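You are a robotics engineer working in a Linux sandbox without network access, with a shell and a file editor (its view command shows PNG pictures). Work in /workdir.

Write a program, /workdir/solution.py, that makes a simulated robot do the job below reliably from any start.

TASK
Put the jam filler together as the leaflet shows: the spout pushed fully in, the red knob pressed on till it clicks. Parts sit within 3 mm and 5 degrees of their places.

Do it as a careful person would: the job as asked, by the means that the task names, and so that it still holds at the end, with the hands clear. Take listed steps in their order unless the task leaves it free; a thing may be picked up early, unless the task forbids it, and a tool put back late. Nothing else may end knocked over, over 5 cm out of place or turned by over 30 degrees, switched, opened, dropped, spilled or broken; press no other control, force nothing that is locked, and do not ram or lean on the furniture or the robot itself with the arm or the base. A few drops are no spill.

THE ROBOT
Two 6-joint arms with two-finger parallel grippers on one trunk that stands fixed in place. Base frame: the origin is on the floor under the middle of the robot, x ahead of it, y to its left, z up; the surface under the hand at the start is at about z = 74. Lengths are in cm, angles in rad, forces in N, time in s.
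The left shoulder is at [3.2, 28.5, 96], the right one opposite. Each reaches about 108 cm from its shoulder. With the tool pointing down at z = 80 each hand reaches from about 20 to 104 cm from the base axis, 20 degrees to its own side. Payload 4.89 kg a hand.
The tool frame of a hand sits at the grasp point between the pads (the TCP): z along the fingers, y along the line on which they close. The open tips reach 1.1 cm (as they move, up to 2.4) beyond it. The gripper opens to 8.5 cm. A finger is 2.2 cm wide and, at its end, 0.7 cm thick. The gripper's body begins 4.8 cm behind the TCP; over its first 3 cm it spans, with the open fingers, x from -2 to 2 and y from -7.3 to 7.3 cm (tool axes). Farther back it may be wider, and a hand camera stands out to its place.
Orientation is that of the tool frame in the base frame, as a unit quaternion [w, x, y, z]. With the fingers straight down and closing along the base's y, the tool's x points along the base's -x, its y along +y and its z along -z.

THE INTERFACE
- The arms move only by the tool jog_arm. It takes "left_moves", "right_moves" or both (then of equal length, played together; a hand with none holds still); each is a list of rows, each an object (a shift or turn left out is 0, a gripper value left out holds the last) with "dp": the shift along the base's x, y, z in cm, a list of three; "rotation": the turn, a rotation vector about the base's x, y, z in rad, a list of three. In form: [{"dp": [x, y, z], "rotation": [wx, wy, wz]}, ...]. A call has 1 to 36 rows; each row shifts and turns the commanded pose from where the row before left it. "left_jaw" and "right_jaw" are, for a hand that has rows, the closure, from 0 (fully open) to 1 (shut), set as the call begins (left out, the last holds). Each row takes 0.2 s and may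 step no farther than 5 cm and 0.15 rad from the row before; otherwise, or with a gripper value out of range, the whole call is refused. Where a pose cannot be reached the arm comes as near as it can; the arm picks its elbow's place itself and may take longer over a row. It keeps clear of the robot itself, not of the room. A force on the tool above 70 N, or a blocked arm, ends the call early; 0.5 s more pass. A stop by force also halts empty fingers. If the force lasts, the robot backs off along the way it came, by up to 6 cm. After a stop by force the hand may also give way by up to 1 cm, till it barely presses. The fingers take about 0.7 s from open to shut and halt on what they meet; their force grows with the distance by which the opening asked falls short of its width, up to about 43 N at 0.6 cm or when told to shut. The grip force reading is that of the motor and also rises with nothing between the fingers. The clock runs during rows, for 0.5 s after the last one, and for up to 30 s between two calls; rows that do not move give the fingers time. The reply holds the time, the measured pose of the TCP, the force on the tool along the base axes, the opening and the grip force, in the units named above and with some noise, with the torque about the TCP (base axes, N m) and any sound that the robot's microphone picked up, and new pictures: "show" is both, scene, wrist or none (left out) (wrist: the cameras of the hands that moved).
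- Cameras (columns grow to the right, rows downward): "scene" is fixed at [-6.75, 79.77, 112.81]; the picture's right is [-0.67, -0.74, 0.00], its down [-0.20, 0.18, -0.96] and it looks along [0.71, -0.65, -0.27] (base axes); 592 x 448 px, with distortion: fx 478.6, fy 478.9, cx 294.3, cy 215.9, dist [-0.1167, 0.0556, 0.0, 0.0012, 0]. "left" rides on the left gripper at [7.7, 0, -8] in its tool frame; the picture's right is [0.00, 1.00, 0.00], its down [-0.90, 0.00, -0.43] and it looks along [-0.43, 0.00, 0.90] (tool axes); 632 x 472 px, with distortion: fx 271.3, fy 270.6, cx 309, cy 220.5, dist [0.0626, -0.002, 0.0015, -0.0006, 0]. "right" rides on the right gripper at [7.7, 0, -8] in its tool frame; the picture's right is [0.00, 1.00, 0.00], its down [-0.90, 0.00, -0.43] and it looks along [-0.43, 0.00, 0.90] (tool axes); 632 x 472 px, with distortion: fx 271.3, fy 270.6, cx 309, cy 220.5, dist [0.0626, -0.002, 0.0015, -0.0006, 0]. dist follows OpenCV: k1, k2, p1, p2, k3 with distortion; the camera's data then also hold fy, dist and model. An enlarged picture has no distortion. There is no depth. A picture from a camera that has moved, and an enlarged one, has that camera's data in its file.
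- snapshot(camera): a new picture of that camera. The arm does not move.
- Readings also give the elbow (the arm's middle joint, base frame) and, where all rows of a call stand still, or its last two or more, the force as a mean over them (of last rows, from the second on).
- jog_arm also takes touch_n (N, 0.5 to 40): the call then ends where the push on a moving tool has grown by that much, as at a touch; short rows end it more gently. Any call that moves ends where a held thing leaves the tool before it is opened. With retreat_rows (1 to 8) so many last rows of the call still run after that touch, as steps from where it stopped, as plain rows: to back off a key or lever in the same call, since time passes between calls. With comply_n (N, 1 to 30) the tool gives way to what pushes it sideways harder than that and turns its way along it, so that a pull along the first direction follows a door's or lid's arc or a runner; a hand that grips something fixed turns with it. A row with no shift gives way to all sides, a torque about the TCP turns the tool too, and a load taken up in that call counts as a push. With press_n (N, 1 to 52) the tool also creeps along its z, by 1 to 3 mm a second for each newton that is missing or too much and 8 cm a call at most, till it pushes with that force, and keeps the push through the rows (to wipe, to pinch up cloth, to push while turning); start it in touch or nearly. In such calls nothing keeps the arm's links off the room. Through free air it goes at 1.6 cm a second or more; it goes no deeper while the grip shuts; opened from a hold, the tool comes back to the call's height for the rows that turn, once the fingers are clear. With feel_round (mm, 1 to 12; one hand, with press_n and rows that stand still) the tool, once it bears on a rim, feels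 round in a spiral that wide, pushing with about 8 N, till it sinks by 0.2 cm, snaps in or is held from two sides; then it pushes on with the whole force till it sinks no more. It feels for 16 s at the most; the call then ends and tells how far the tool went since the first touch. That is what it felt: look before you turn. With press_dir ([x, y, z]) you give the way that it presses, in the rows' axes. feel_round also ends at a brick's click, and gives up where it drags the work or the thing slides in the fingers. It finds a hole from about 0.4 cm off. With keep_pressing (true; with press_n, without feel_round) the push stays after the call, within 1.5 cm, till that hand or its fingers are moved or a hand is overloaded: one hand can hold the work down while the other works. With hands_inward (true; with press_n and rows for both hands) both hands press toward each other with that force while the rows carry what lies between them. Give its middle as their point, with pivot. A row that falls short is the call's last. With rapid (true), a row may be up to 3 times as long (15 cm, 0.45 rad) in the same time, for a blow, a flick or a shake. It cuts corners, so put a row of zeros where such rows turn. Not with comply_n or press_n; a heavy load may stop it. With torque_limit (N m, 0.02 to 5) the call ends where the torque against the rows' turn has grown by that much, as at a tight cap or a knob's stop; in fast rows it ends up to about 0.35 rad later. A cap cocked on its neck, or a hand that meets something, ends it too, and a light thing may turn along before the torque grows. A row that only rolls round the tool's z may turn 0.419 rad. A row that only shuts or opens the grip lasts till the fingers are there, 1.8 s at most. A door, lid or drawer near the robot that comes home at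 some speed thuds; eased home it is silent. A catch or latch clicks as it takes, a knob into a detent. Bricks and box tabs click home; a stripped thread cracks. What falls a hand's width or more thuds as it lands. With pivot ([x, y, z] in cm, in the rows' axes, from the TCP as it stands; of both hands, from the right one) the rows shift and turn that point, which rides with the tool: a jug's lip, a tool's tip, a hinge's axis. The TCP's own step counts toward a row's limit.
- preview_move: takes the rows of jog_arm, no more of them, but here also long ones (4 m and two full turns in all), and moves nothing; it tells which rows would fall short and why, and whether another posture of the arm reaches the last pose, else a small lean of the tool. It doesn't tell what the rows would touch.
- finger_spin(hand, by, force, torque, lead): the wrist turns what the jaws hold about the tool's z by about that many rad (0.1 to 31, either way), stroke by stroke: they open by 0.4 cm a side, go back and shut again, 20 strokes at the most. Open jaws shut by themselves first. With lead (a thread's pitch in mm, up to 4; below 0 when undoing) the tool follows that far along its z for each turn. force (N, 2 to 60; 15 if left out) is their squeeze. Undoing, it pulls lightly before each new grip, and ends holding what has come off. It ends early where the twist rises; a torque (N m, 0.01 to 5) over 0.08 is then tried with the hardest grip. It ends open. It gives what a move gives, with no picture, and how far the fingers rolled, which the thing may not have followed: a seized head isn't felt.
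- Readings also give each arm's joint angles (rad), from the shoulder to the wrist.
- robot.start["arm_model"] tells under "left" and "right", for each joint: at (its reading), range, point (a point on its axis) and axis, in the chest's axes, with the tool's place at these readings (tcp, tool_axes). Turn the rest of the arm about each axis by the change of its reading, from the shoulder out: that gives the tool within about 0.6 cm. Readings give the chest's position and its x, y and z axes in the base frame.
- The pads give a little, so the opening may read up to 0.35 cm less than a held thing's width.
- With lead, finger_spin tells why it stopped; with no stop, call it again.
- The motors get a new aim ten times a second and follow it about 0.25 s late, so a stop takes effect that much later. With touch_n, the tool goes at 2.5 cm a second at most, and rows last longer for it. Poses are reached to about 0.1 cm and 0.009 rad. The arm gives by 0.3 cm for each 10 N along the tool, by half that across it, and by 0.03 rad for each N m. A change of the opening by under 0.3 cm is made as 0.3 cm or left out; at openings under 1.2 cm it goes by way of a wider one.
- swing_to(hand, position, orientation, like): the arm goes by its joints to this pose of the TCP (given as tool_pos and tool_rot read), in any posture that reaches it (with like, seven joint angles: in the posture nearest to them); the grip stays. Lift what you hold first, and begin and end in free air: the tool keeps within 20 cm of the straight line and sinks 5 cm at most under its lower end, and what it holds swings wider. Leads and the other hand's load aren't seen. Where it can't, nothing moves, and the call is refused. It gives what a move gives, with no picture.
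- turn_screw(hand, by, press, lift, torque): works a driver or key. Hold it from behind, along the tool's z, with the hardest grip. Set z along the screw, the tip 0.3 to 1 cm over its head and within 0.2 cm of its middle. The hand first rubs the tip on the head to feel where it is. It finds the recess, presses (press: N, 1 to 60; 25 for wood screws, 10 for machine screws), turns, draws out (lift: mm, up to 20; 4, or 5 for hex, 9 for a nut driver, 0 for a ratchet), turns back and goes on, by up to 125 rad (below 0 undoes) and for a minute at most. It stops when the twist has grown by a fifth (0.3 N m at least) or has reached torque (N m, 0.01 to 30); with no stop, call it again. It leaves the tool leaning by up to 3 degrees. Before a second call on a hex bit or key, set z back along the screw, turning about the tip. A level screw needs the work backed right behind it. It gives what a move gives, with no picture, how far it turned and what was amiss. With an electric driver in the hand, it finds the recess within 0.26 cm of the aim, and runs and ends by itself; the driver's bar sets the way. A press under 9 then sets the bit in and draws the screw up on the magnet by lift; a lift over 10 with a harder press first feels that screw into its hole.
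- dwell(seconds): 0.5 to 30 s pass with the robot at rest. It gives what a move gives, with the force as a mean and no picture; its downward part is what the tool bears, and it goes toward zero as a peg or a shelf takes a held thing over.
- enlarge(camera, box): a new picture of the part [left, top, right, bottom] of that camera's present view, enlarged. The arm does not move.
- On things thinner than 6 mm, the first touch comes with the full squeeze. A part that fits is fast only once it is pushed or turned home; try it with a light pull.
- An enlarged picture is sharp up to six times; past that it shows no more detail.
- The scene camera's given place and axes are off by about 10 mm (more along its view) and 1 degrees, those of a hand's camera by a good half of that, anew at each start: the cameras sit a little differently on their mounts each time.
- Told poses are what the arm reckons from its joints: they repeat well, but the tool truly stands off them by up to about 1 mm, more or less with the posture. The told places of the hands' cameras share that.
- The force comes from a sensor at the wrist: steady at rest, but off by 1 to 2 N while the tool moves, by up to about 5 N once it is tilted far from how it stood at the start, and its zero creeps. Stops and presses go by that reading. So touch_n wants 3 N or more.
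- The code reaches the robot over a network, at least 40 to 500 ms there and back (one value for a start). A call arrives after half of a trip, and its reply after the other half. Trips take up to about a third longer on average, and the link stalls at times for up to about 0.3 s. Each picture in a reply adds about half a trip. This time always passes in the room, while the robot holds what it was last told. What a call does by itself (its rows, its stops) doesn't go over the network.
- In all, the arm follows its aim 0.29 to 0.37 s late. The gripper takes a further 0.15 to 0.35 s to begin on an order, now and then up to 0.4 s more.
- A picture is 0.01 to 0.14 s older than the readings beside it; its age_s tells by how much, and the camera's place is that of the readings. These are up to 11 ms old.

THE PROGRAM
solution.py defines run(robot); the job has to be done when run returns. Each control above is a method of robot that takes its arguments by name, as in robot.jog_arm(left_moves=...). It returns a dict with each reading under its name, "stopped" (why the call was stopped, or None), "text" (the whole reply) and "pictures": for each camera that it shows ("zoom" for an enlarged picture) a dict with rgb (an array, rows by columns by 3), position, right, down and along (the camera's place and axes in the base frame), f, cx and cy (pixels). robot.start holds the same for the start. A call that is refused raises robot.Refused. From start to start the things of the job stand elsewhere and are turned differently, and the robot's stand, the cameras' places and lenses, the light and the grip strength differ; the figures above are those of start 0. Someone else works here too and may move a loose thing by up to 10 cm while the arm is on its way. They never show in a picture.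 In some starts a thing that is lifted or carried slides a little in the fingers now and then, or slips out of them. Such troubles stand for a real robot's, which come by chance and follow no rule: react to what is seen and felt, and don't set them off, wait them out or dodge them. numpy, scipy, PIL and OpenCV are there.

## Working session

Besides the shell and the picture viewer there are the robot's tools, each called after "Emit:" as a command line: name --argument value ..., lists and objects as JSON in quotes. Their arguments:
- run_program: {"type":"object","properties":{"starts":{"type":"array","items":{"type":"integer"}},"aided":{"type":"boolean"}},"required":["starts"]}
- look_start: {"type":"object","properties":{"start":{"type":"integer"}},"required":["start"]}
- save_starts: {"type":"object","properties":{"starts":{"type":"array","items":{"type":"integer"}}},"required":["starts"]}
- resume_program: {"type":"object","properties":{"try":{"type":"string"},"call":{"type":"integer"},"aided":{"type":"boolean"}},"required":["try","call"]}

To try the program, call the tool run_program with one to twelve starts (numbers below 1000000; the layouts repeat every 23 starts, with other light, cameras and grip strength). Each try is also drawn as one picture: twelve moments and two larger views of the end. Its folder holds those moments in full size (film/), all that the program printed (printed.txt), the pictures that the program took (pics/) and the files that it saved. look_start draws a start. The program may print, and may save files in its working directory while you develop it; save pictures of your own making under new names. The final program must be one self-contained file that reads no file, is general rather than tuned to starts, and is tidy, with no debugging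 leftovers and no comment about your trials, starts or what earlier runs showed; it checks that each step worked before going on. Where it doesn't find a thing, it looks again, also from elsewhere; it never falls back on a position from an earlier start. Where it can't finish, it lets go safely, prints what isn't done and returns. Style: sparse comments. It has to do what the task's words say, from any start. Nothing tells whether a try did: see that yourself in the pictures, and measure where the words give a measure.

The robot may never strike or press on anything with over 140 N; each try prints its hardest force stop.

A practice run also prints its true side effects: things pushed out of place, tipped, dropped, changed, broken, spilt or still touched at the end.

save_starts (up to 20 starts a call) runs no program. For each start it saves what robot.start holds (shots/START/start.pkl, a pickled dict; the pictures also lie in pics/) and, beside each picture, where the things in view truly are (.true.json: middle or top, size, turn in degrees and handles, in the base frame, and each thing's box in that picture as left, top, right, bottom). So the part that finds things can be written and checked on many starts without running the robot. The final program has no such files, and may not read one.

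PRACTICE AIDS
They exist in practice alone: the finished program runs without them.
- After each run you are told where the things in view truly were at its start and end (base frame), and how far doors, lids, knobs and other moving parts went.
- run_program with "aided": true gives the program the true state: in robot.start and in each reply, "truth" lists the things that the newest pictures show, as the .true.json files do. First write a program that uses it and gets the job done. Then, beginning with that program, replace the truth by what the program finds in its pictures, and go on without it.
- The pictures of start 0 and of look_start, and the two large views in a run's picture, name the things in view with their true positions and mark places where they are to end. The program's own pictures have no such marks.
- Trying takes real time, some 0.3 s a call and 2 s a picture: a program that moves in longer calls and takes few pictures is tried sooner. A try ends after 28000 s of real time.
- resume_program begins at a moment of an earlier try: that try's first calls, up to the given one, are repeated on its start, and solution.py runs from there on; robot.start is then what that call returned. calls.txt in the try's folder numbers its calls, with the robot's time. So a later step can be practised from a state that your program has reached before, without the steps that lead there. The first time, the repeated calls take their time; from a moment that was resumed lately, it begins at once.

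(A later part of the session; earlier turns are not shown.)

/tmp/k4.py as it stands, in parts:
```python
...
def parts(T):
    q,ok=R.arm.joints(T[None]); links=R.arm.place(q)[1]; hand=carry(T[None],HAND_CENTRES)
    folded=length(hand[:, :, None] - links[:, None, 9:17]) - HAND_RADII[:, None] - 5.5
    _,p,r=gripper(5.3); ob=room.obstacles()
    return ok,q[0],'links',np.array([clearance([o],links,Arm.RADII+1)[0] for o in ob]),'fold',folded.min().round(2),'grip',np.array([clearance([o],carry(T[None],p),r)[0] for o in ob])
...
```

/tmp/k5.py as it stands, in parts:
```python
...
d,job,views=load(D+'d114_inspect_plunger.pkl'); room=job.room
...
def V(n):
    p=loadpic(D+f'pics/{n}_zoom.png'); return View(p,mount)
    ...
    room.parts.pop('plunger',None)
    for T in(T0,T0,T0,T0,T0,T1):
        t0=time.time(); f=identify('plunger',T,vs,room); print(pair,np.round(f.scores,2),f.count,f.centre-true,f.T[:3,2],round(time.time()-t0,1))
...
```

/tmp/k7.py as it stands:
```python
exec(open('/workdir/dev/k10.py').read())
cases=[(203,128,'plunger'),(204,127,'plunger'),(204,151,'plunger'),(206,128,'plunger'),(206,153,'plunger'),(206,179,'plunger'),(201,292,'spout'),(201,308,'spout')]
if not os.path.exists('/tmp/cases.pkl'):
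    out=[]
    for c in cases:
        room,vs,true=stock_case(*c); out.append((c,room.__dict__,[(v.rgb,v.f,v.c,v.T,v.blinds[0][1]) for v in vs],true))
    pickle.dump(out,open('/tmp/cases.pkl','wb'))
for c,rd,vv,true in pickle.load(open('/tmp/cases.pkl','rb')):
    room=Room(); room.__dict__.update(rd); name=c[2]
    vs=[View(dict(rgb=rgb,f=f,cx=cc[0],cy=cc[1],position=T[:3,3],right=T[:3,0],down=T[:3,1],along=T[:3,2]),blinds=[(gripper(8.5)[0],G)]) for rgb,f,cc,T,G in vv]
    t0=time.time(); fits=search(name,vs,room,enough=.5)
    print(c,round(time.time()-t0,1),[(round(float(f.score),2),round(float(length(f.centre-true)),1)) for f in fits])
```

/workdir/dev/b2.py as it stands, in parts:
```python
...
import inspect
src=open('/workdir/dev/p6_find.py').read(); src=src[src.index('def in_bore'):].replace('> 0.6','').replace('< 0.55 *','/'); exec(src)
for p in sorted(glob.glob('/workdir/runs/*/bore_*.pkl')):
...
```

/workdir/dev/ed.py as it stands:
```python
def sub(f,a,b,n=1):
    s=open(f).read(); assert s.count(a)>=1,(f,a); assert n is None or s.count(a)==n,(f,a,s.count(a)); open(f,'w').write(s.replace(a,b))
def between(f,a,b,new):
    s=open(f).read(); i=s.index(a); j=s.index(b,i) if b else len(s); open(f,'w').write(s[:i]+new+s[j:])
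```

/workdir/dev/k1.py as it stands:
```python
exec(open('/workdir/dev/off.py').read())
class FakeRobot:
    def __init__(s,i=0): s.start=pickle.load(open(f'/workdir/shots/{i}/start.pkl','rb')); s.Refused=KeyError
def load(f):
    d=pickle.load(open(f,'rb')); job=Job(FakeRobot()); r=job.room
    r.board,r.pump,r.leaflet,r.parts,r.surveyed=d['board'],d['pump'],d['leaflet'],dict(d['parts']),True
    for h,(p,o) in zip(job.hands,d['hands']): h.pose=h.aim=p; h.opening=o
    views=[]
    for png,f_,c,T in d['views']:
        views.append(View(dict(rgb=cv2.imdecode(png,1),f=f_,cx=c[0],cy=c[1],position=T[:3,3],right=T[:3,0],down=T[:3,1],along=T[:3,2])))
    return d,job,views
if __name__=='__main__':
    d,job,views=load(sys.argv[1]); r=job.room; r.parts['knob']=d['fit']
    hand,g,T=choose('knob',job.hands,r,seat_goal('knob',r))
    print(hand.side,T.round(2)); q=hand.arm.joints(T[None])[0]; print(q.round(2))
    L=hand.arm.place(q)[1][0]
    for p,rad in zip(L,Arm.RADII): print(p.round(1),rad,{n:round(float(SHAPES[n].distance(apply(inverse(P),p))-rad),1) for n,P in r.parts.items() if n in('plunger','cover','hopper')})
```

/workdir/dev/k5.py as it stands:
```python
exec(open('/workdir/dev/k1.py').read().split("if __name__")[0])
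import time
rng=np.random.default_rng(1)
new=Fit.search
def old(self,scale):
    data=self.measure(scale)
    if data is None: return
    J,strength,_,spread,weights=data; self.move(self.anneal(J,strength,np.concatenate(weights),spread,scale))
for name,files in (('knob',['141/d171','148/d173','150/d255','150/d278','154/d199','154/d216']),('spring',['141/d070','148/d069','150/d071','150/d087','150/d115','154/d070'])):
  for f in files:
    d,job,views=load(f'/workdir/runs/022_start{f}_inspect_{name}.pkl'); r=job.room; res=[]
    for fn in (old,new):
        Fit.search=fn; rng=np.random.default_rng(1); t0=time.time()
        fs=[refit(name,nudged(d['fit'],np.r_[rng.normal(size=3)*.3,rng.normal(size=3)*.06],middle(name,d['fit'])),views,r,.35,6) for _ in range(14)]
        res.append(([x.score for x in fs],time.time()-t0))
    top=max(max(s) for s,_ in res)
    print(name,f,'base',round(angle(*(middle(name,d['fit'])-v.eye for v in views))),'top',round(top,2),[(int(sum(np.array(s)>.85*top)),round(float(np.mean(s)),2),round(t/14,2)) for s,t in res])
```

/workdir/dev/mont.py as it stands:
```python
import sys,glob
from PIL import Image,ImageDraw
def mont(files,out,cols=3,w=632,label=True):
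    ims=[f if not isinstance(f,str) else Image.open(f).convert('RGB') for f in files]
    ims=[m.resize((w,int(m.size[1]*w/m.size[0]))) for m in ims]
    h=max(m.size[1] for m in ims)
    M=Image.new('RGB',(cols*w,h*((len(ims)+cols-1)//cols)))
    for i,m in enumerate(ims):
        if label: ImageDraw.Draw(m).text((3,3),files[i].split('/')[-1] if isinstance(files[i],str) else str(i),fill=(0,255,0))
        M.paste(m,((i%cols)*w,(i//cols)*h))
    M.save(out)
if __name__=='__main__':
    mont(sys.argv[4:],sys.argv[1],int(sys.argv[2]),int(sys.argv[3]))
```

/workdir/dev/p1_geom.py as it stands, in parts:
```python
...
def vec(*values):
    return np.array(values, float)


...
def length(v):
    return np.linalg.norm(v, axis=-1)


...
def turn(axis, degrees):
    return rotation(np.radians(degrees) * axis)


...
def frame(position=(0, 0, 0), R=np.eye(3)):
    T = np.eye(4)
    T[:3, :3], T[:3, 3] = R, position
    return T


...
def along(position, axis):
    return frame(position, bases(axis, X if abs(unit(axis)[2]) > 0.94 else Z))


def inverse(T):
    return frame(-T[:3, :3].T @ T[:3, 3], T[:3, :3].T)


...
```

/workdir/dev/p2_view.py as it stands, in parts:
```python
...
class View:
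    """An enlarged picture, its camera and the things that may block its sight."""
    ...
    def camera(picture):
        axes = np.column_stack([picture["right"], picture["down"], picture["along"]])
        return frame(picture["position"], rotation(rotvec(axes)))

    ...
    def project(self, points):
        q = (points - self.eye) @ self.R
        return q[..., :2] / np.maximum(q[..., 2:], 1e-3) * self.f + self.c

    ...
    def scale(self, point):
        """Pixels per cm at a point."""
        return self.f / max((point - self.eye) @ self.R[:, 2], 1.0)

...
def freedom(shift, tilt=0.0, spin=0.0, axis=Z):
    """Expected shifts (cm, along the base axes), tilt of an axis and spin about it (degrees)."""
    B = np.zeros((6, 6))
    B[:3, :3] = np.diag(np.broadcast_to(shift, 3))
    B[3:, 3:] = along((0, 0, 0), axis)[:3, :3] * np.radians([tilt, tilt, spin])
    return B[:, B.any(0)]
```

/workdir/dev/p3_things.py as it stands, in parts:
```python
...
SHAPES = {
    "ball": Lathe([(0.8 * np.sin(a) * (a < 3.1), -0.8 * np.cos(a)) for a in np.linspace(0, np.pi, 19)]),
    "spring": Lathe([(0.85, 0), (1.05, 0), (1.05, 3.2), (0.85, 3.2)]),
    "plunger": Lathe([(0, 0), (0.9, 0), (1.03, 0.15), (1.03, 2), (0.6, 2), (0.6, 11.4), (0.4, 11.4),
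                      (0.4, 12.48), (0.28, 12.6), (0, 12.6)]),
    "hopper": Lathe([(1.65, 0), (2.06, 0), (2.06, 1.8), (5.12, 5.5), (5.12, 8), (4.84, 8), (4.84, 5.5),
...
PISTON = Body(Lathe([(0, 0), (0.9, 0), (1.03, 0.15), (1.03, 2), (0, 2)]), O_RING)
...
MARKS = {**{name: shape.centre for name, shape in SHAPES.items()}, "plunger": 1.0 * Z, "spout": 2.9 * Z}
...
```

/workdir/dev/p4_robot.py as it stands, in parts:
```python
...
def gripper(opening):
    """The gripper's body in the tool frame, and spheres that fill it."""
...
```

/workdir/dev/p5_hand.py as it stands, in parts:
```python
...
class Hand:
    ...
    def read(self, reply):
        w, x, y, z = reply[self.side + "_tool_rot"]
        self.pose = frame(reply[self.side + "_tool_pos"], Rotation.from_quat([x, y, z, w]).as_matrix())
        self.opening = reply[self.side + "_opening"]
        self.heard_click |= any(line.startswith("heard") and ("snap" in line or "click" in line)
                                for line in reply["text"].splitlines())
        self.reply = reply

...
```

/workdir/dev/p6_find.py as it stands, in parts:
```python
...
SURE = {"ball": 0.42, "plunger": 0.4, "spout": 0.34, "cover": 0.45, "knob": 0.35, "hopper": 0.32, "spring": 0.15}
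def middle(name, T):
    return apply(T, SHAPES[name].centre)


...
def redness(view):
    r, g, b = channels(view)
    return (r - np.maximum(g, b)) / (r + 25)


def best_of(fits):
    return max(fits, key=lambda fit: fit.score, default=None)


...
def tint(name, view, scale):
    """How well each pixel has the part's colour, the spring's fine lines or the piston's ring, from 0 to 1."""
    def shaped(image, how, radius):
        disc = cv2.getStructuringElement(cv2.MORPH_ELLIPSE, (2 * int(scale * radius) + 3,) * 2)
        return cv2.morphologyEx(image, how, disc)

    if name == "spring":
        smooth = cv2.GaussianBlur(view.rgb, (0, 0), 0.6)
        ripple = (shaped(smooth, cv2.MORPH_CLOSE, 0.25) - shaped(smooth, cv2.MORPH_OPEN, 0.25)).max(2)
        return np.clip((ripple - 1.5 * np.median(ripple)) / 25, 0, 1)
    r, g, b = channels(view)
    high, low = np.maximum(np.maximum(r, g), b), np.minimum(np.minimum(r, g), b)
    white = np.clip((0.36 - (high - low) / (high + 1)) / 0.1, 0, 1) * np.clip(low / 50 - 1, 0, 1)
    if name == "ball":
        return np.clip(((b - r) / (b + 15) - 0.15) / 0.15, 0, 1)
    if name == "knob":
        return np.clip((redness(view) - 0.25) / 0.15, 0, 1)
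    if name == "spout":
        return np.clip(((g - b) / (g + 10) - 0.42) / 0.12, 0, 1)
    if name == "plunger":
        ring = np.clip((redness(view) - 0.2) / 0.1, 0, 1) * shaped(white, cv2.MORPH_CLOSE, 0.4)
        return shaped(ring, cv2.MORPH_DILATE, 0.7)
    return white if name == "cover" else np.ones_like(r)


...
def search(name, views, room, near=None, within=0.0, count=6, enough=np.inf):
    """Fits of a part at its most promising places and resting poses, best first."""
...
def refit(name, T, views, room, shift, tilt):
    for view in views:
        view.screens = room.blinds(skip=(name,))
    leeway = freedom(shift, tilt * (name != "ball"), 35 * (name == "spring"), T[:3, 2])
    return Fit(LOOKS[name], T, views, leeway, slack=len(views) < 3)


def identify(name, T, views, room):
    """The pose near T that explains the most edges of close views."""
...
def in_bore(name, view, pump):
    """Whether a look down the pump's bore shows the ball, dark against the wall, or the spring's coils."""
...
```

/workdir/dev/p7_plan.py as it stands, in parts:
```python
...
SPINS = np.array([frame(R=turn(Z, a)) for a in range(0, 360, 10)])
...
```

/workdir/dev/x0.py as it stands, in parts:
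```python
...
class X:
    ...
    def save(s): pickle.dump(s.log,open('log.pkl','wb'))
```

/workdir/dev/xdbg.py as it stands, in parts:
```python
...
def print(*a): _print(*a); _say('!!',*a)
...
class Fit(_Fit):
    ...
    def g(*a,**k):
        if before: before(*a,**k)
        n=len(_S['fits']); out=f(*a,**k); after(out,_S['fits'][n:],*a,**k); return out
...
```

```bash
cd /workdir; cat > /tmp/k8.py <<'EOF'
exec(open('/workdir/dev/k10.py').read())
P={203:along((0,0,0),vec(.88,.44,-.17)),204:along((0,0,0),vec(.22,.97,-.05))}
rows=[]
for c,rd,vv,true in pickle.load(open('/tmp/cases.pkl','rb'))[:3]:
    vs=[View(dict(rgb=rgb,f=f,cx=cc[0],cy=cc[1],position=T[:3,3],right=T[:3,0],down=T[:3,1],along=T[:3,2])) for rgb,f,cc,T,G in vv]
    p=true-5.3*P[c[0]][:3,2]; row=[]
    for v in vs:
        u=v.project(p); sc=v.scale(p); t=tint('plunger',v,sc)
        cr=lambda im:cv2.resize(cv2.getRectSubPix(im,(50,50),tuple(map(float,u))),(200,200),interpolation=cv2.INTER_NEAREST)
        row+=[cr(v.rgb),np.dstack([cr((np.clip(redness(v),0,.5)*510).astype(np.uint8)),cr((tint('cover',v,sc)*255).astype(np.uint8)),cr((t*255).astype(np.uint8))])]
        print(c,u,round(sc,1))
    rows.append(np.hstack(row))
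Image.fromarray(np.vstack(rows)).save('/tmp/a.png')
EOF
python3 -W ignore /tmp/k8.py
```

```text
(203, 128, 'plunger') [234.28 302.49] 8.6
(203, 128, 'plunger') [322.77 305.37] 8.6
(203, 128, 'plunger') [605.35 313.98] 7.8
(203, 128, 'plunger') [576.93 344.17] 10.4
(204, 127, 'plunger') [193.47 177.57] 10.1
(204, 127, 'plunger') [330.88 186.27] 10.5
(204, 127, 'plunger') [643.75 194.28] 9.1
(204, 127, 'plunger') [599.85 164.55] 12.7
(204, 151, 'plunger') [193.07 180.05] 10.1
(204, 151, 'plunger') [336.66 191.68] 10.4
(204, 151, 'plunger') [647.86 178.71] 9.3
(204, 151, 'plunger') [589.1  185.47] 11.7
```

View /tmp/a.png

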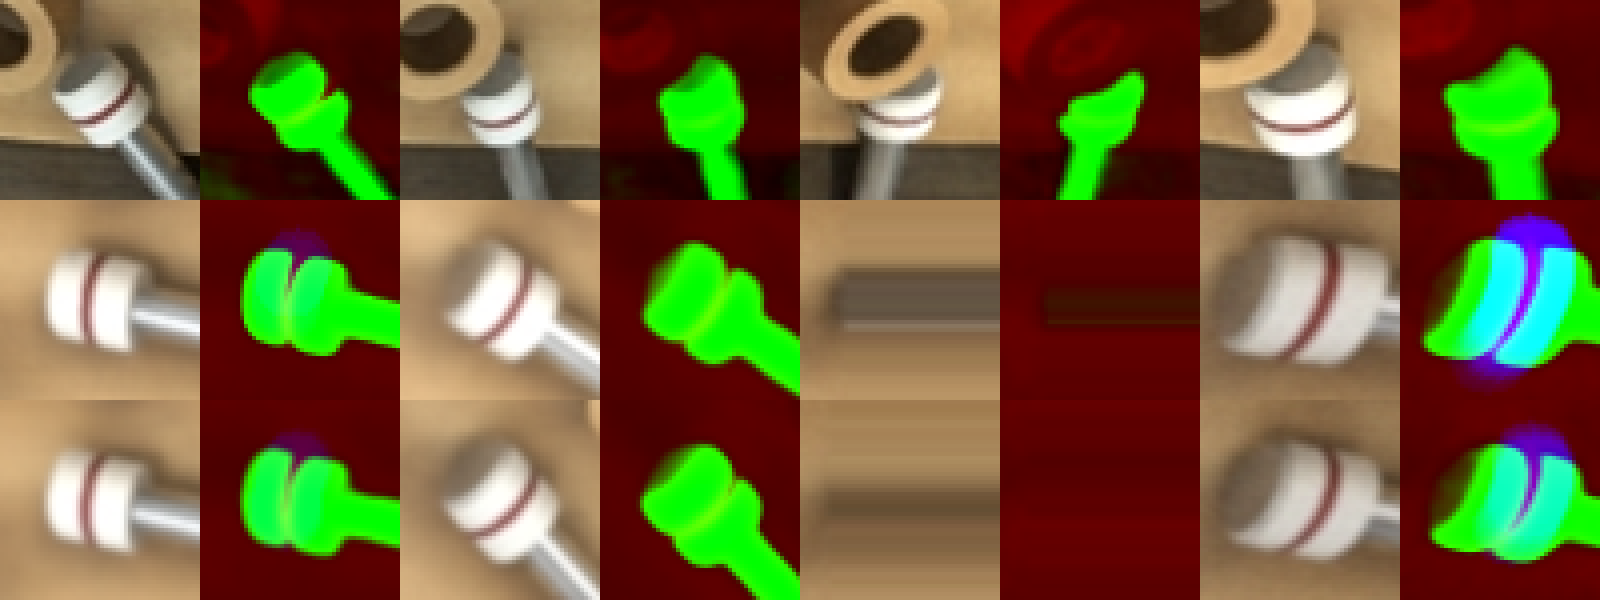

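```bash
cd /workdir/dev; cat > /tmp/e1.py <<'EOF'
exec(open('/workdir/dev/ed.py').read())
sub('p6_find.py','''        ring = np.clip((redness(view) - 0.2) / 0.1, 0, 1) * shaped(white, cv2.MORPH_CLOSE, 0.4)
        return shaped(ring, cv2.MORPH_DILATE, 0.7)
''','''        ring = np.clip(shaped(redness(view), cv2.MORPH_TOPHAT, 0.4) / 0.04 - 0.8, 0, 1)
        return shaped(ring * shaped(white, cv2.MORPH_CLOSE, 0.4), cv2.MORPH_DILATE, 0.7)
''')
EOF
python3 /tmp/e1.py; cd ..; echo; python3 -W ignore /tmp/k7.py
```

```text
(203, 128, 'plunger') 12.1 [(0.5, 0.1), (0.35, 49.3), (0.26, 0.5), (0.17, 42.6), (0.15, 7.2), (0.14, 41.8), (0.12, 40.2)]
(204, 127, 'plunger') 7.4 [(0.38, 1.0), (0.21, 7.0), (0.13, 10.4), (0.1, 7.5), (0.1, 2.4), (0.07, 8.1), (0.04, 15.2)]
(204, 151, 'plunger') 5.7 [(0.26, 1.2), (0.18, 7.4), (0.11, 1.7), (0.1, 7.5), (0.09, 10.3), (0.07, 10.2)]
(206, 128, 'plunger') 5.8 [(0.32, 0.4), (0.21, 10.6), (0.18, 51.6), (0.09, 7.9), (0.06, 10.9), (0.06, 2.2), (0.03, 48.4)]
(206, 153, 'plunger') 5.7 [(0.47, 0.4), (0.21, 10.6), (0.19, 51.2), (0.1, 8.1), (0.08, 10.9), (0.04, 4.8), (0.03, 47.3)]
(206, 179, 'plunger') 5.4 [(0.39, 1.1), (0.17, 10.5), (0.11, 1.7), (0.06, 8.0), (0.06, 10.9)]
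(201, 292, 'spout') 3.5 [(0.31, 0.1)]
(201, 308, 'spout') 2.9 [(0.27, 0.1), (0.26, 0.1)]
```

```bash
cd /workdir; cat > /tmp/k9.py <<'EOF'
exec(open('/workdir/dev/k10.py').read())
for f in sorted(glob.glob('runs/035*/d*inspect_plunger.pkl')+glob.glob('runs/035*/d*inspect_spout.pkl')):
    name=f.split('_')[-1][:-4]; d,job,views=load(f); true=np.array(d['truth'][NAMES[name]]['centre'])
    for v in views: v.blinds=[(gripper(8.5)[0],v.T@inverse(job.right.camera.lens))]
    t0=time.time(); g=identify(name,d['T'],views,job.room)
    print(f[5:],'guess off',length(middle(name,d['T'])-true).round(1),np.round(g.scores,2),'err',g.centre-true,round(time.time()-t0,1))
EOF
python3 -W ignore /tmp/k9.py;  sed -i 's/for T in(T0,T0,T0,T0,T0,T1):/for T in(T0,T0,T1):/' /tmp/k5.py; python3 -W ignore /tmp/k5.py
```

```text
035_start201/d280_inspect_spout.pkl guess off 2.3 [0.13 0.14] err [ 0.18 -2.15 -1.23] 2.4
035_start201/d296_inspect_spout.pkl guess off 1.7 [0.09 0.1 ] err [ 0.59 -0.15 -1.3 ] 2.7
035_start203/d117_inspect_plunger.pkl guess off 11.2 [0.77 0.6 ] err [ 0.01 -0.03 -0.28] 4.7
035_start204/d116_inspect_plunger.pkl guess off 12.1 [0.55 0.62] err [-0.12 -0.04 -0.02] 9.3
035_start204/d132_inspect_plunger.pkl guess off 35.7 [0.07 0.14] err [27.48 24.17  0.44] 5.5
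035_start204/d136_inspect_plunger.pkl guess off 4.7 [0.38] err [ -2.13 -10.08   0.12] 4.6
035_start204/d140_inspect_plunger.pkl guess off 10.3 [0.55 0.75] err [-0.14 -0.02 -0.09] 8.1
035_start204/d156_inspect_plunger.pkl guess off 10.8 [0.61 0.75] err [-0.13 -0.07 -0.01] 7.8
035_start206/d117_inspect_plunger.pkl guess off 13.9 [0.15 0.07] err [13.4   1.52  4.34] 4.0
035_start206/d142_inspect_plunger.pkl guess off 6.4 [0.84 0.73] err [-0.22  0.05 -0.1 ] 6.0
035_start206/d158_inspect_plunger.pkl guess off 5.4 [0.82 0.68] err [-0.21  0.04 -0.05] 5.2
035_start206/d162_inspect_plunger.pkl guess off 8.8 [0.18 0.38] err [ 8.56 -2.46  0.67] 5.1
035_start206/d167_inspect_plunger.pkl guess off 18.0 [0.11 0.41] err [  7.38 -16.42   0.06] 4.1
runs/028_start169/pics/138_zoom.json [0.04 0.05 0.2  0.01 0.   0.  ]
(156, 159) [0.53 0.37] 143 [-0.3   1.41  0.25] [0.12 0.99 0.06] 4.0
(156, 159) [0.59 0.41] 163 [-0.47  0.23  0.26] [0.14 0.99 0.02] 3.6
(156, 159) [0.38 0.65] 172 [ 0.05  0.13 -0.1 ] [ 0.16  0.99 -0.05] 2.1
(171, 173) [0.43 0.61] 173 [-0.09  0.07  0.05] [ 0.16  0.99 -0.05] 5.4
(171, 173) [0.59 0.39] 164 [-0.51  0.24  0.38] [0.14 0.99 0.01] 4.9
(171, 173) [0.43 0.61] 173 [-0.09  0.07  0.04] [ 0.16  0.99 -0.05] 5.3
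(184, 186) [0.55 0.66] 173 [-0.07  0.08  0.06] [ 0.16  0.99 -0.05] 5.9
(184, 186) [0.63 0.45] 154 [ 0.2   0.36 -0.35] [0.11 0.99 0.07] 6.4
(184, 186) [0.55 0.66] 174 [-0.07  0.08  0.04] [ 0.16  0.99 -0.05] 3.1
```

```bash
cd /workdir; cat > /tmp/k10.py <<'EOF'
exec(open('/tmp/k5.py').read().split('ims=[]')[0])
_F=Fit; L=[]
class Fit(_F):
    def __init__(s,*a,**k): _F.__init__(s,*a,**k); L.append(s)
for pair in((156,159),(171,173)):
    vs=[V(n) for n in pair]
    T0=along(room.board[:3,3]+(-2.7,15.3,2.0),vec(.14,.97,.17))@frame(-SHAPES['plunger'].centre)
    room.parts.pop('plunger',None); tp=true-5.3*vec(.16,.99,-.05)
    for k in range(3):
        L.clear(); f=identify('plunger',T0,vs,room); print(pair,np.round(f.scores,2),f.count,f.centre-true,f.T[:3,2])
        i=[j for j,g in enumerate(L) if g.shape is PISTON]
        print('   whole',[(round(float(g.score),2),round(float(length(g.centre-true)),1)) for g in L[:i[0]]])
        print('   piston',[(round(float(L[j].score),2),round(float(length(L[j].centre-tp)),1)) for j in i])
        print('   after',[(round(float(g.score),2),g.count,round(float(length(g.centre-true)),1)) for g in L[i[-1]+1:]])
EOF
python3 -W ignore /tmp/k10.py
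```

```text
runs/028_start169/pics/138_zoom.json [0.04 0.05 0.2  0.01 0.   0.  ]
(156, 159) [0.53 0.37] 143 [-0.3   1.41  0.25] [0.12 0.99 0.06]
   whole [(0.45, 1.5), (0.43, 1.6), (0.42, 1.1), (0.08, 7.4), (0.08, 5.2), (0.07, 1.7), (0.55, 10.4), (0.06, 7.7)]
   piston [(0.35, 1.3), (0.55, 0.2), (0.55, 0.2), (0.55, 0.2), (0.21, 0.9), (0.0, 11.8), (0.0, 10.9), (0.0, 10.4), (0.0, 9.9), (0.0, 9.0)]
   after [(0.53, 62, 10.4), (0.54, 62, 10.4), (0.54, 62, 10.4), (0.43, 144, 1.4), (0.43, 154, 1.2), (0.43, 150, 1.5), (0.54, 62, 10.4), (0.45, 143, 1.5)]
(156, 159) [0.59 0.41] 163 [-0.47  0.23  0.26] [0.14 0.99 0.02]
   whole [(0.39, 1.9), (0.4, 1.7), (0.49, 0.5), (0.07, 7.7), (0.05, 5.1), (0.3, 0.6), (0.55, 10.4), (0.19, 8.0)]
   piston [(0.35, 1.3), (0.57, 0.2), (0.57, 0.2), (0.57, 0.2), (0.21, 0.9), (0.0, 11.8), (0.0, 10.9), (0.0, 10.4), (0.0, 9.9), (0.0, 9.0)]
   after [(0.53, 62, 10.4), (0.54, 62, 10.4), (0.54, 62, 10.4), (0.5, 163, 0.6), (0.34, 143, 1.9), (0.45, 143, 1.5), (0.54, 62, 10.4), (0.5, 161, 0.6)]
(156, 159) [0.59 0.42] 162 [-0.49  0.24  0.3 ] [0.14 0.99 0.02]
   whole [(0.45, 1.3), (0.45, 1.4), (0.51, 0.6), (0.05, 7.6), (0.05, 4.5), (0.06, 1.7), (0.54, 10.4), (0.12, 7.6)]
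   piston [(0.35, 1.3), (0.55, 0.2), (0.56, 0.2), (0.55, 0.2), (0.21, 0.9), (0.0, 11.8), (0.0, 10.9), (0.0, 10.4), (0.0, 9.9), (0.0, 9.0)]
   after [(0.53, 62, 10.4), (0.53, 62, 10.4), (0.53, 62, 10.4), (0.44, 168, 0.5), (0.42, 151, 1.2), (0.45, 149, 1.4), (0.54, 62, 10.4), (0.49, 161, 0.6)]
(171, 173) [0.42 0.61] 174 [-0.08  0.07  0.03] [ 0.16  0.99 -0.05]
   whole [(0.44, 1.5), (0.4, 1.7), (0.52, 0.1), (0.11, 1.5), (0.11, 8.0), (0.07, 10.0), (0.08, 6.5), (0.22, 7.8), (0.5, 10.4), (0.13, 7.9), (0.24, 7.9)]
   piston [(0.31, 0.7), (0.68, 0.1), (0.68, 0.1), (0.68, 0.1), (0.22, 2.0), (0.06, 11.9), (0.06, 11.5), (0.08, 10.8), (0.14, 10.3), (0.12, 9.5)]
   after [(0.52, 173, 0.1), (0.52, 173, 0.1), (0.51, 174, 0.1), (0.52, 173, 0.1), (0.52, 174, 0.1), (0.51, 173, 0.1), (0.52, 173, 0.1), (0.52, 173, 0.1)]
(171, 173) [0.43 0.6 ] 174 [-0.08  0.07  0.03] [ 0.16  0.99 -0.05]
   whole [(0.38, 1.3), (0.44, 1.5), (0.52, 0.1), (0.07, 1.2), (0.1, 7.5), (0.09, 10.0), (0.05, 6.5), (0.17, 7.9), (0.43, 10.5), (0.12, 7.6), (0.26, 8.0)]
   piston [(0.3, 1.0), (0.68, 0.1), (0.68, 0.1), (0.68, 0.1), (0.68, 0.1), (0.06, 11.9), (0.07, 11.5), (0.1, 10.8), (0.13, 10.3), (0.12, 9.5)]
   after [(0.52, 173, 0.1), (0.52, 173, 0.1), (0.52, 173, 0.1), (0.52, 174, 0.1), (0.52, 173, 0.1), (0.51, 174, 0.1), (0.51, 173, 0.1), (0.51, 173, 0.1)]
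(171, 173) [0.43 0.6 ] 174 [-0.08  0.07  0.03] [ 0.16  0.99 -0.05]
   whole [(0.4, 1.7), (0.4, 1.6), (0.51, 0.1), (0.06, 1.5), (0.09, 7.1), (0.09, 10.0), (0.06, 6.5), (0.08, 7.8), (0.43, 10.4), (0.15, 7.7), (0.3, 8.6)]
   piston [(0.3, 1.0), (0.68, 0.1), (0.68, 0.1), (0.68, 0.1), (0.23, 2.0), (0.04, 11.6), (0.07, 11.5), (0.1, 10.8), (0.14, 10.3), (0.11, 9.5)]
   after [(0.51, 174, 0.1), (0.52, 173, 0.1), (0.51, 174, 0.1), (0.52, 174, 0.1), (0.51, 173, 0.1), (0.51, 174, 0.1), (0.51, 174, 0.1), (0.51, 173, 0.1)]
```

```bash
cd /workdir/dev; cat > /tmp/e1.py <<'EOF'
exec(open('/workdir/dev/ed.py').read())
between('p6_find.py','def identify(','def in_bore(','''def identify(name, T, views, room):
    """The pose near T that explains the most edges of close views."""
    fits, centre = [refit(name, T, views, room, 0.35, 6) for _ in range(2)], SHAPES[name].centre

    def strongest(count):
        return sorted(fits, key=lambda fit: (0.55 * SURE[name] - fit.score) * fit.count)[:count]

    if views and (name == "spring" or best_of(fits).score < 1.3 * SURE[name]):
        fits += search(name, views, room, middle(name, T), 2 + 1.6 * length(MARKS[name] - centre), count=12)
    if name == "plunger":
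        # The rod mirrors its surroundings, so the piston leads.
        piston = best_of(Fit(PISTON, fit.T @ frame(by * Z), views, freedom(0.5, 2, 0, fit.T[:3, 2]), points=120)
                         for fit in strongest(3) for by in (-1, 0, 1))
        fits += [refit(name, piston.T @ end, views, room, 0.05, tilt)
                 for end in (np.eye(4), frame(2 * Z, turn(X, 180))) for tilt in (0.5, 2)]
    if name == "knob":
        fits += [refit(name, along(best_of(fits).centre, vec(*axis)) @ frame(-centre), views, room, 0.15, 16)
                 for axis in itertools.product((-1, 0, 1), repeat=3) if any(axis)]
    for count in (4, 1):
        fits += [refit(name, fit.T @ spin, views, room, 0.12, 4)
                 for fit in strongest(count) for spin in SPINS[::6 if name == "spring" else 36]]
    return strongest(1)[0]


''')
EOF
python3 /tmp/e1.py; cd ..; sed -i 's/for T in(T0,T0,T1):/for T in(T0,T0,T0,T0,T1):/' /tmp/k5.py; python3 -W ignore /tmp/k5.py;  python3 -W ignore /tmp/k9.py; python3 dev/mont.py /tmp/a.png 1 1264 runs/035_start201/o280_inspect_spout.jpg runs/035_start201/o296_inspect_spout.jpg
```

```text
runs/028_start169/pics/138_zoom.json [0.04 0.05 0.2  0.01 0.   0.  ]
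(156, 159) [0.4  0.64] 171 [-0.1   0.07  0.05] [ 0.16  0.99 -0.05] 6.5
(156, 159) [0.42 0.63] 171 [-0.09  0.07  0.04] [ 0.16  0.99 -0.05] 5.7
(156, 159) [0.4  0.64] 172 [-0.09  0.07  0.03] [ 0.16  0.99 -0.05] 5.9
(156, 159) [0.41 0.63] 172 [-0.1   0.07  0.05] [ 0.16  0.99 -0.05] 6.2
(156, 159) [0.4  0.64] 172 [-0.1   0.07  0.05] [ 0.16  0.99 -0.05] 5.9
(171, 173) [0.43 0.61] 174 [-0.09  0.07  0.04] [ 0.16  0.99 -0.05] 7.3
(171, 173) [0.43 0.61] 173 [-0.08  0.07  0.04] [ 0.16  0.99 -0.05] 5.8
(171, 173) [0.43 0.61] 174 [-0.09  0.07  0.04] [ 0.16  0.99 -0.05] 5.7
(171, 173) [0.43 0.61] 173 [-0.09  0.07  0.04] [ 0.16  0.99 -0.05] 6.0
(171, 173) [0.43 0.61] 173 [-0.08  0.07  0.03] [ 0.16  0.99 -0.05] 2.9
(184, 186) [0.55 0.66] 174 [-0.07  0.08  0.06] [ 0.16  0.99 -0.05] 6.3
(184, 186) [0.56 0.66] 173 [-0.08  0.08  0.06] [ 0.16  0.99 -0.05] 5.3
(184, 186) [0.55 0.66] 174 [-0.07  0.08  0.05] [ 0.16  0.99 -0.05] 6.0
(184, 186) [0.56 0.66] 174 [-0.07  0.08  0.06] [ 0.16  0.99 -0.05] 5.9
(184, 186) [0.55 0.66] 174 [-0.07  0.08  0.04] [ 0.16  0.99 -0.05] 2.6
035_start201/d280_inspect_spout.pkl guess off 2.3 [0.13 0.14] err [ 0.18 -2.15 -1.23] 2.5
035_start201/d296_inspect_spout.pkl guess off 1.7 [0.09 0.1 ] err [ 0.59 -0.15 -1.3 ] 3.2
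035_start203/d117_inspect_plunger.pkl guess off 11.2 [0.77 0.62] err [ 0.01 -0.02 -0.28] 6.8
035_start204/d116_inspect_plunger.pkl guess off 12.1 [0.55 0.62] err [-0.11 -0.03  0.01] 7.4
035_start204/d132_inspect_plunger.pkl guess off 35.7 [0.11 0.1 ] err [27.91 22.77 -0.84] 4.2
035_start204/d136_inspect_plunger.pkl guess off 4.7 [0.45 0.62] err [-0.13  0.07 -0.01] 6.1
035_start204/d140_inspect_plunger.pkl guess off 10.3 [0.55 0.75] err [-0.18 -0.02 -0.11] 8.3
035_start204/d156_inspect_plunger.pkl guess off 10.8 [0.61 0.75] err [-0.12 -0.07 -0.02] 11.5
035_start206/d117_inspect_plunger.pkl guess off 13.9 [0.11 0.18] err [12.53 -0.35 -6.81] 5.3
035_start206/d142_inspect_plunger.pkl guess off 6.4 [0.84 0.73] err [-0.23  0.06 -0.09] 8.9
035_start206/d158_inspect_plunger.pkl guess off 5.4 [0.82 0.68] err [-0.21  0.04 -0.05] 7.2
035_start206/d162_inspect_plunger.pkl guess off 8.8 [0.08 0.46] err [-5.02  1.57  0.31] 7.3
035_start206/d167_inspect_plunger.pkl guess off 18.0 [0.09 0.48] err [  7.83 -16.12  -0.19] 5.9
```

View /tmp/a.png

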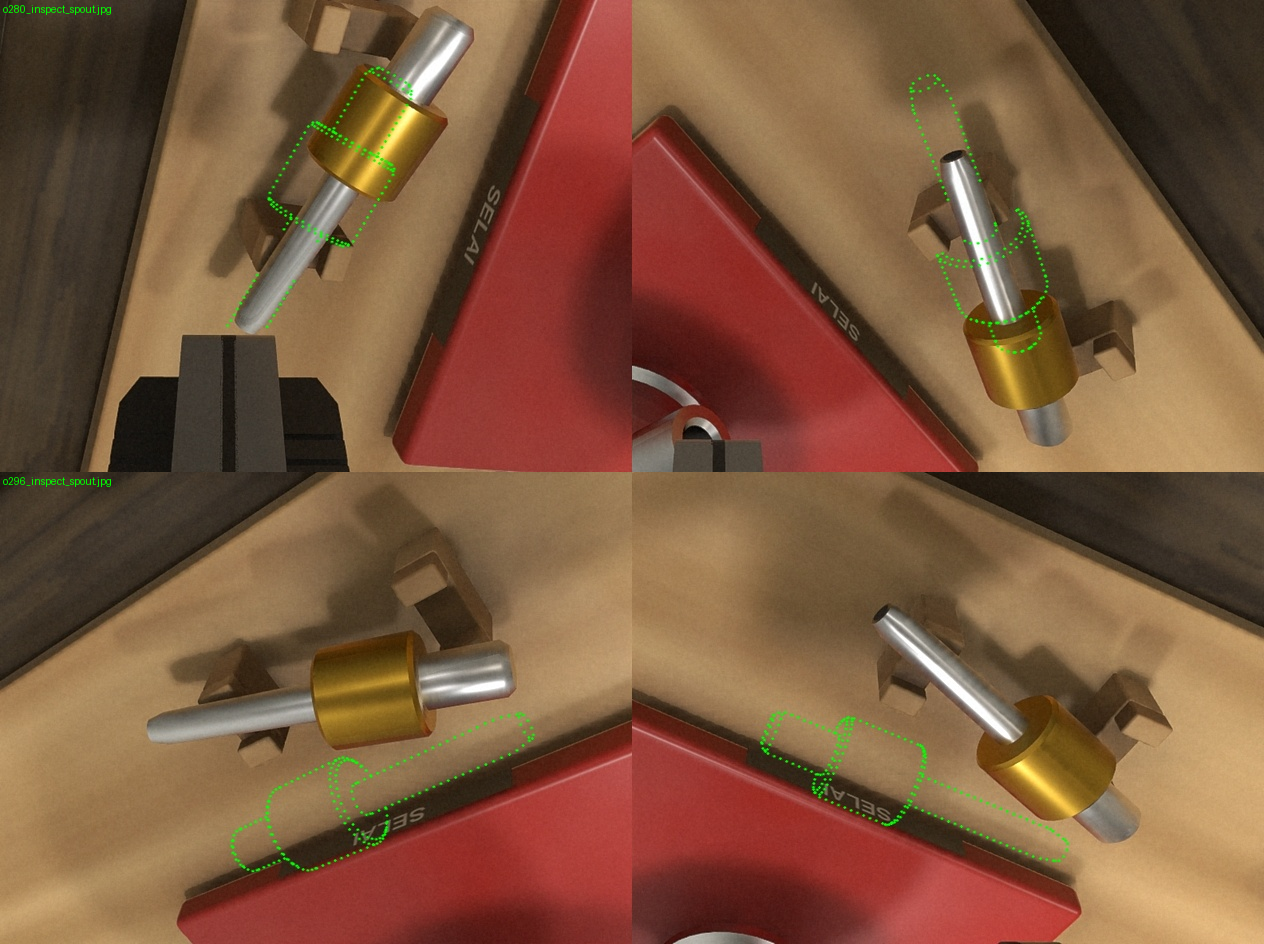

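```bash
cd /workdir; ls dev; wc -l dev/p*.py; cat dev/build.sh; cat dev/x13.py; ls runs | tail -12
```

```text
b1.py
b2.py
ba.py
build.sh
c1.py
ed.py
g1.py
g2.py
g3.py
g4.py
g5.py
g6.py
g7.py
k1.py
k10.py
k2.py
k3.py
k4.py
k5.py
k6.py
k7.py
k8.py
k9.py
lg.py
m1.py
m2.pkl
m2.py
m3.pkl
m3.py
m4.py
m5.py
m6.pkl
m6.py
m7.py
m8.py
m9.py
mkresume.py
mont.py
off.py
p1_geom.py
p2_view.py
p3_things.py
p4_robot.py
p5_hand.py
p6_find.py
p7_plan.py
p8_job.py
r1.py
s1.py
s2.py
s3.py
s4.py
sc.py
t1.py
tab.py
x0.py
x1.py
x10.py
x11.py
x12.py
x13.py
x2.py
x3.py
x4.py
x5.py
x6.py
x7.py
x8.py
x9.py
xdata.py
xdbg.py
  266 dev/p1_geom.py
  246 dev/p2_view.py
  112 dev/p3_things.py
  110 dev/p4_robot.py
  263 dev/p5_hand.py
  234 dev/p6_find.py
  139 dev/p7_plan.py
  453 dev/p8_job.py
 1823 total
#!/bin/sh
cd /workdir/dev; cat p[0-9]_*.py "$@" > ../solution.py; python3 -m py_compile ../solution.py

_DROP={'plunger','cover','spout'}
_reach=Hand.reach
def _drop(self,poses,**k):
    if self.load in _DROP and len(poses)>3:
        _DROP.discard(self.load)
        n=min(len(poses)-1,2+int(self.camera.focal*1000+len(_DROP)*3)%9)
        self.send(poses[:n],3.0); self.send((),1,still=3,**{self.side+'_jaw':closure(self.width+1.2)})
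        _say('!! forced drop of',self.load,'at',_r((self.pose@self.hold-self.room.board)[:3,3],1))
        self.jog(width=0,still=5)
    return _reach(self,poses,**k)
Hand.reach=_drop
034_start184
034_start185
034_start188
034_start192
034_start197
034_start198
035_start201
035_start202
035_start203
035_start204
035_start205
035_start206
```

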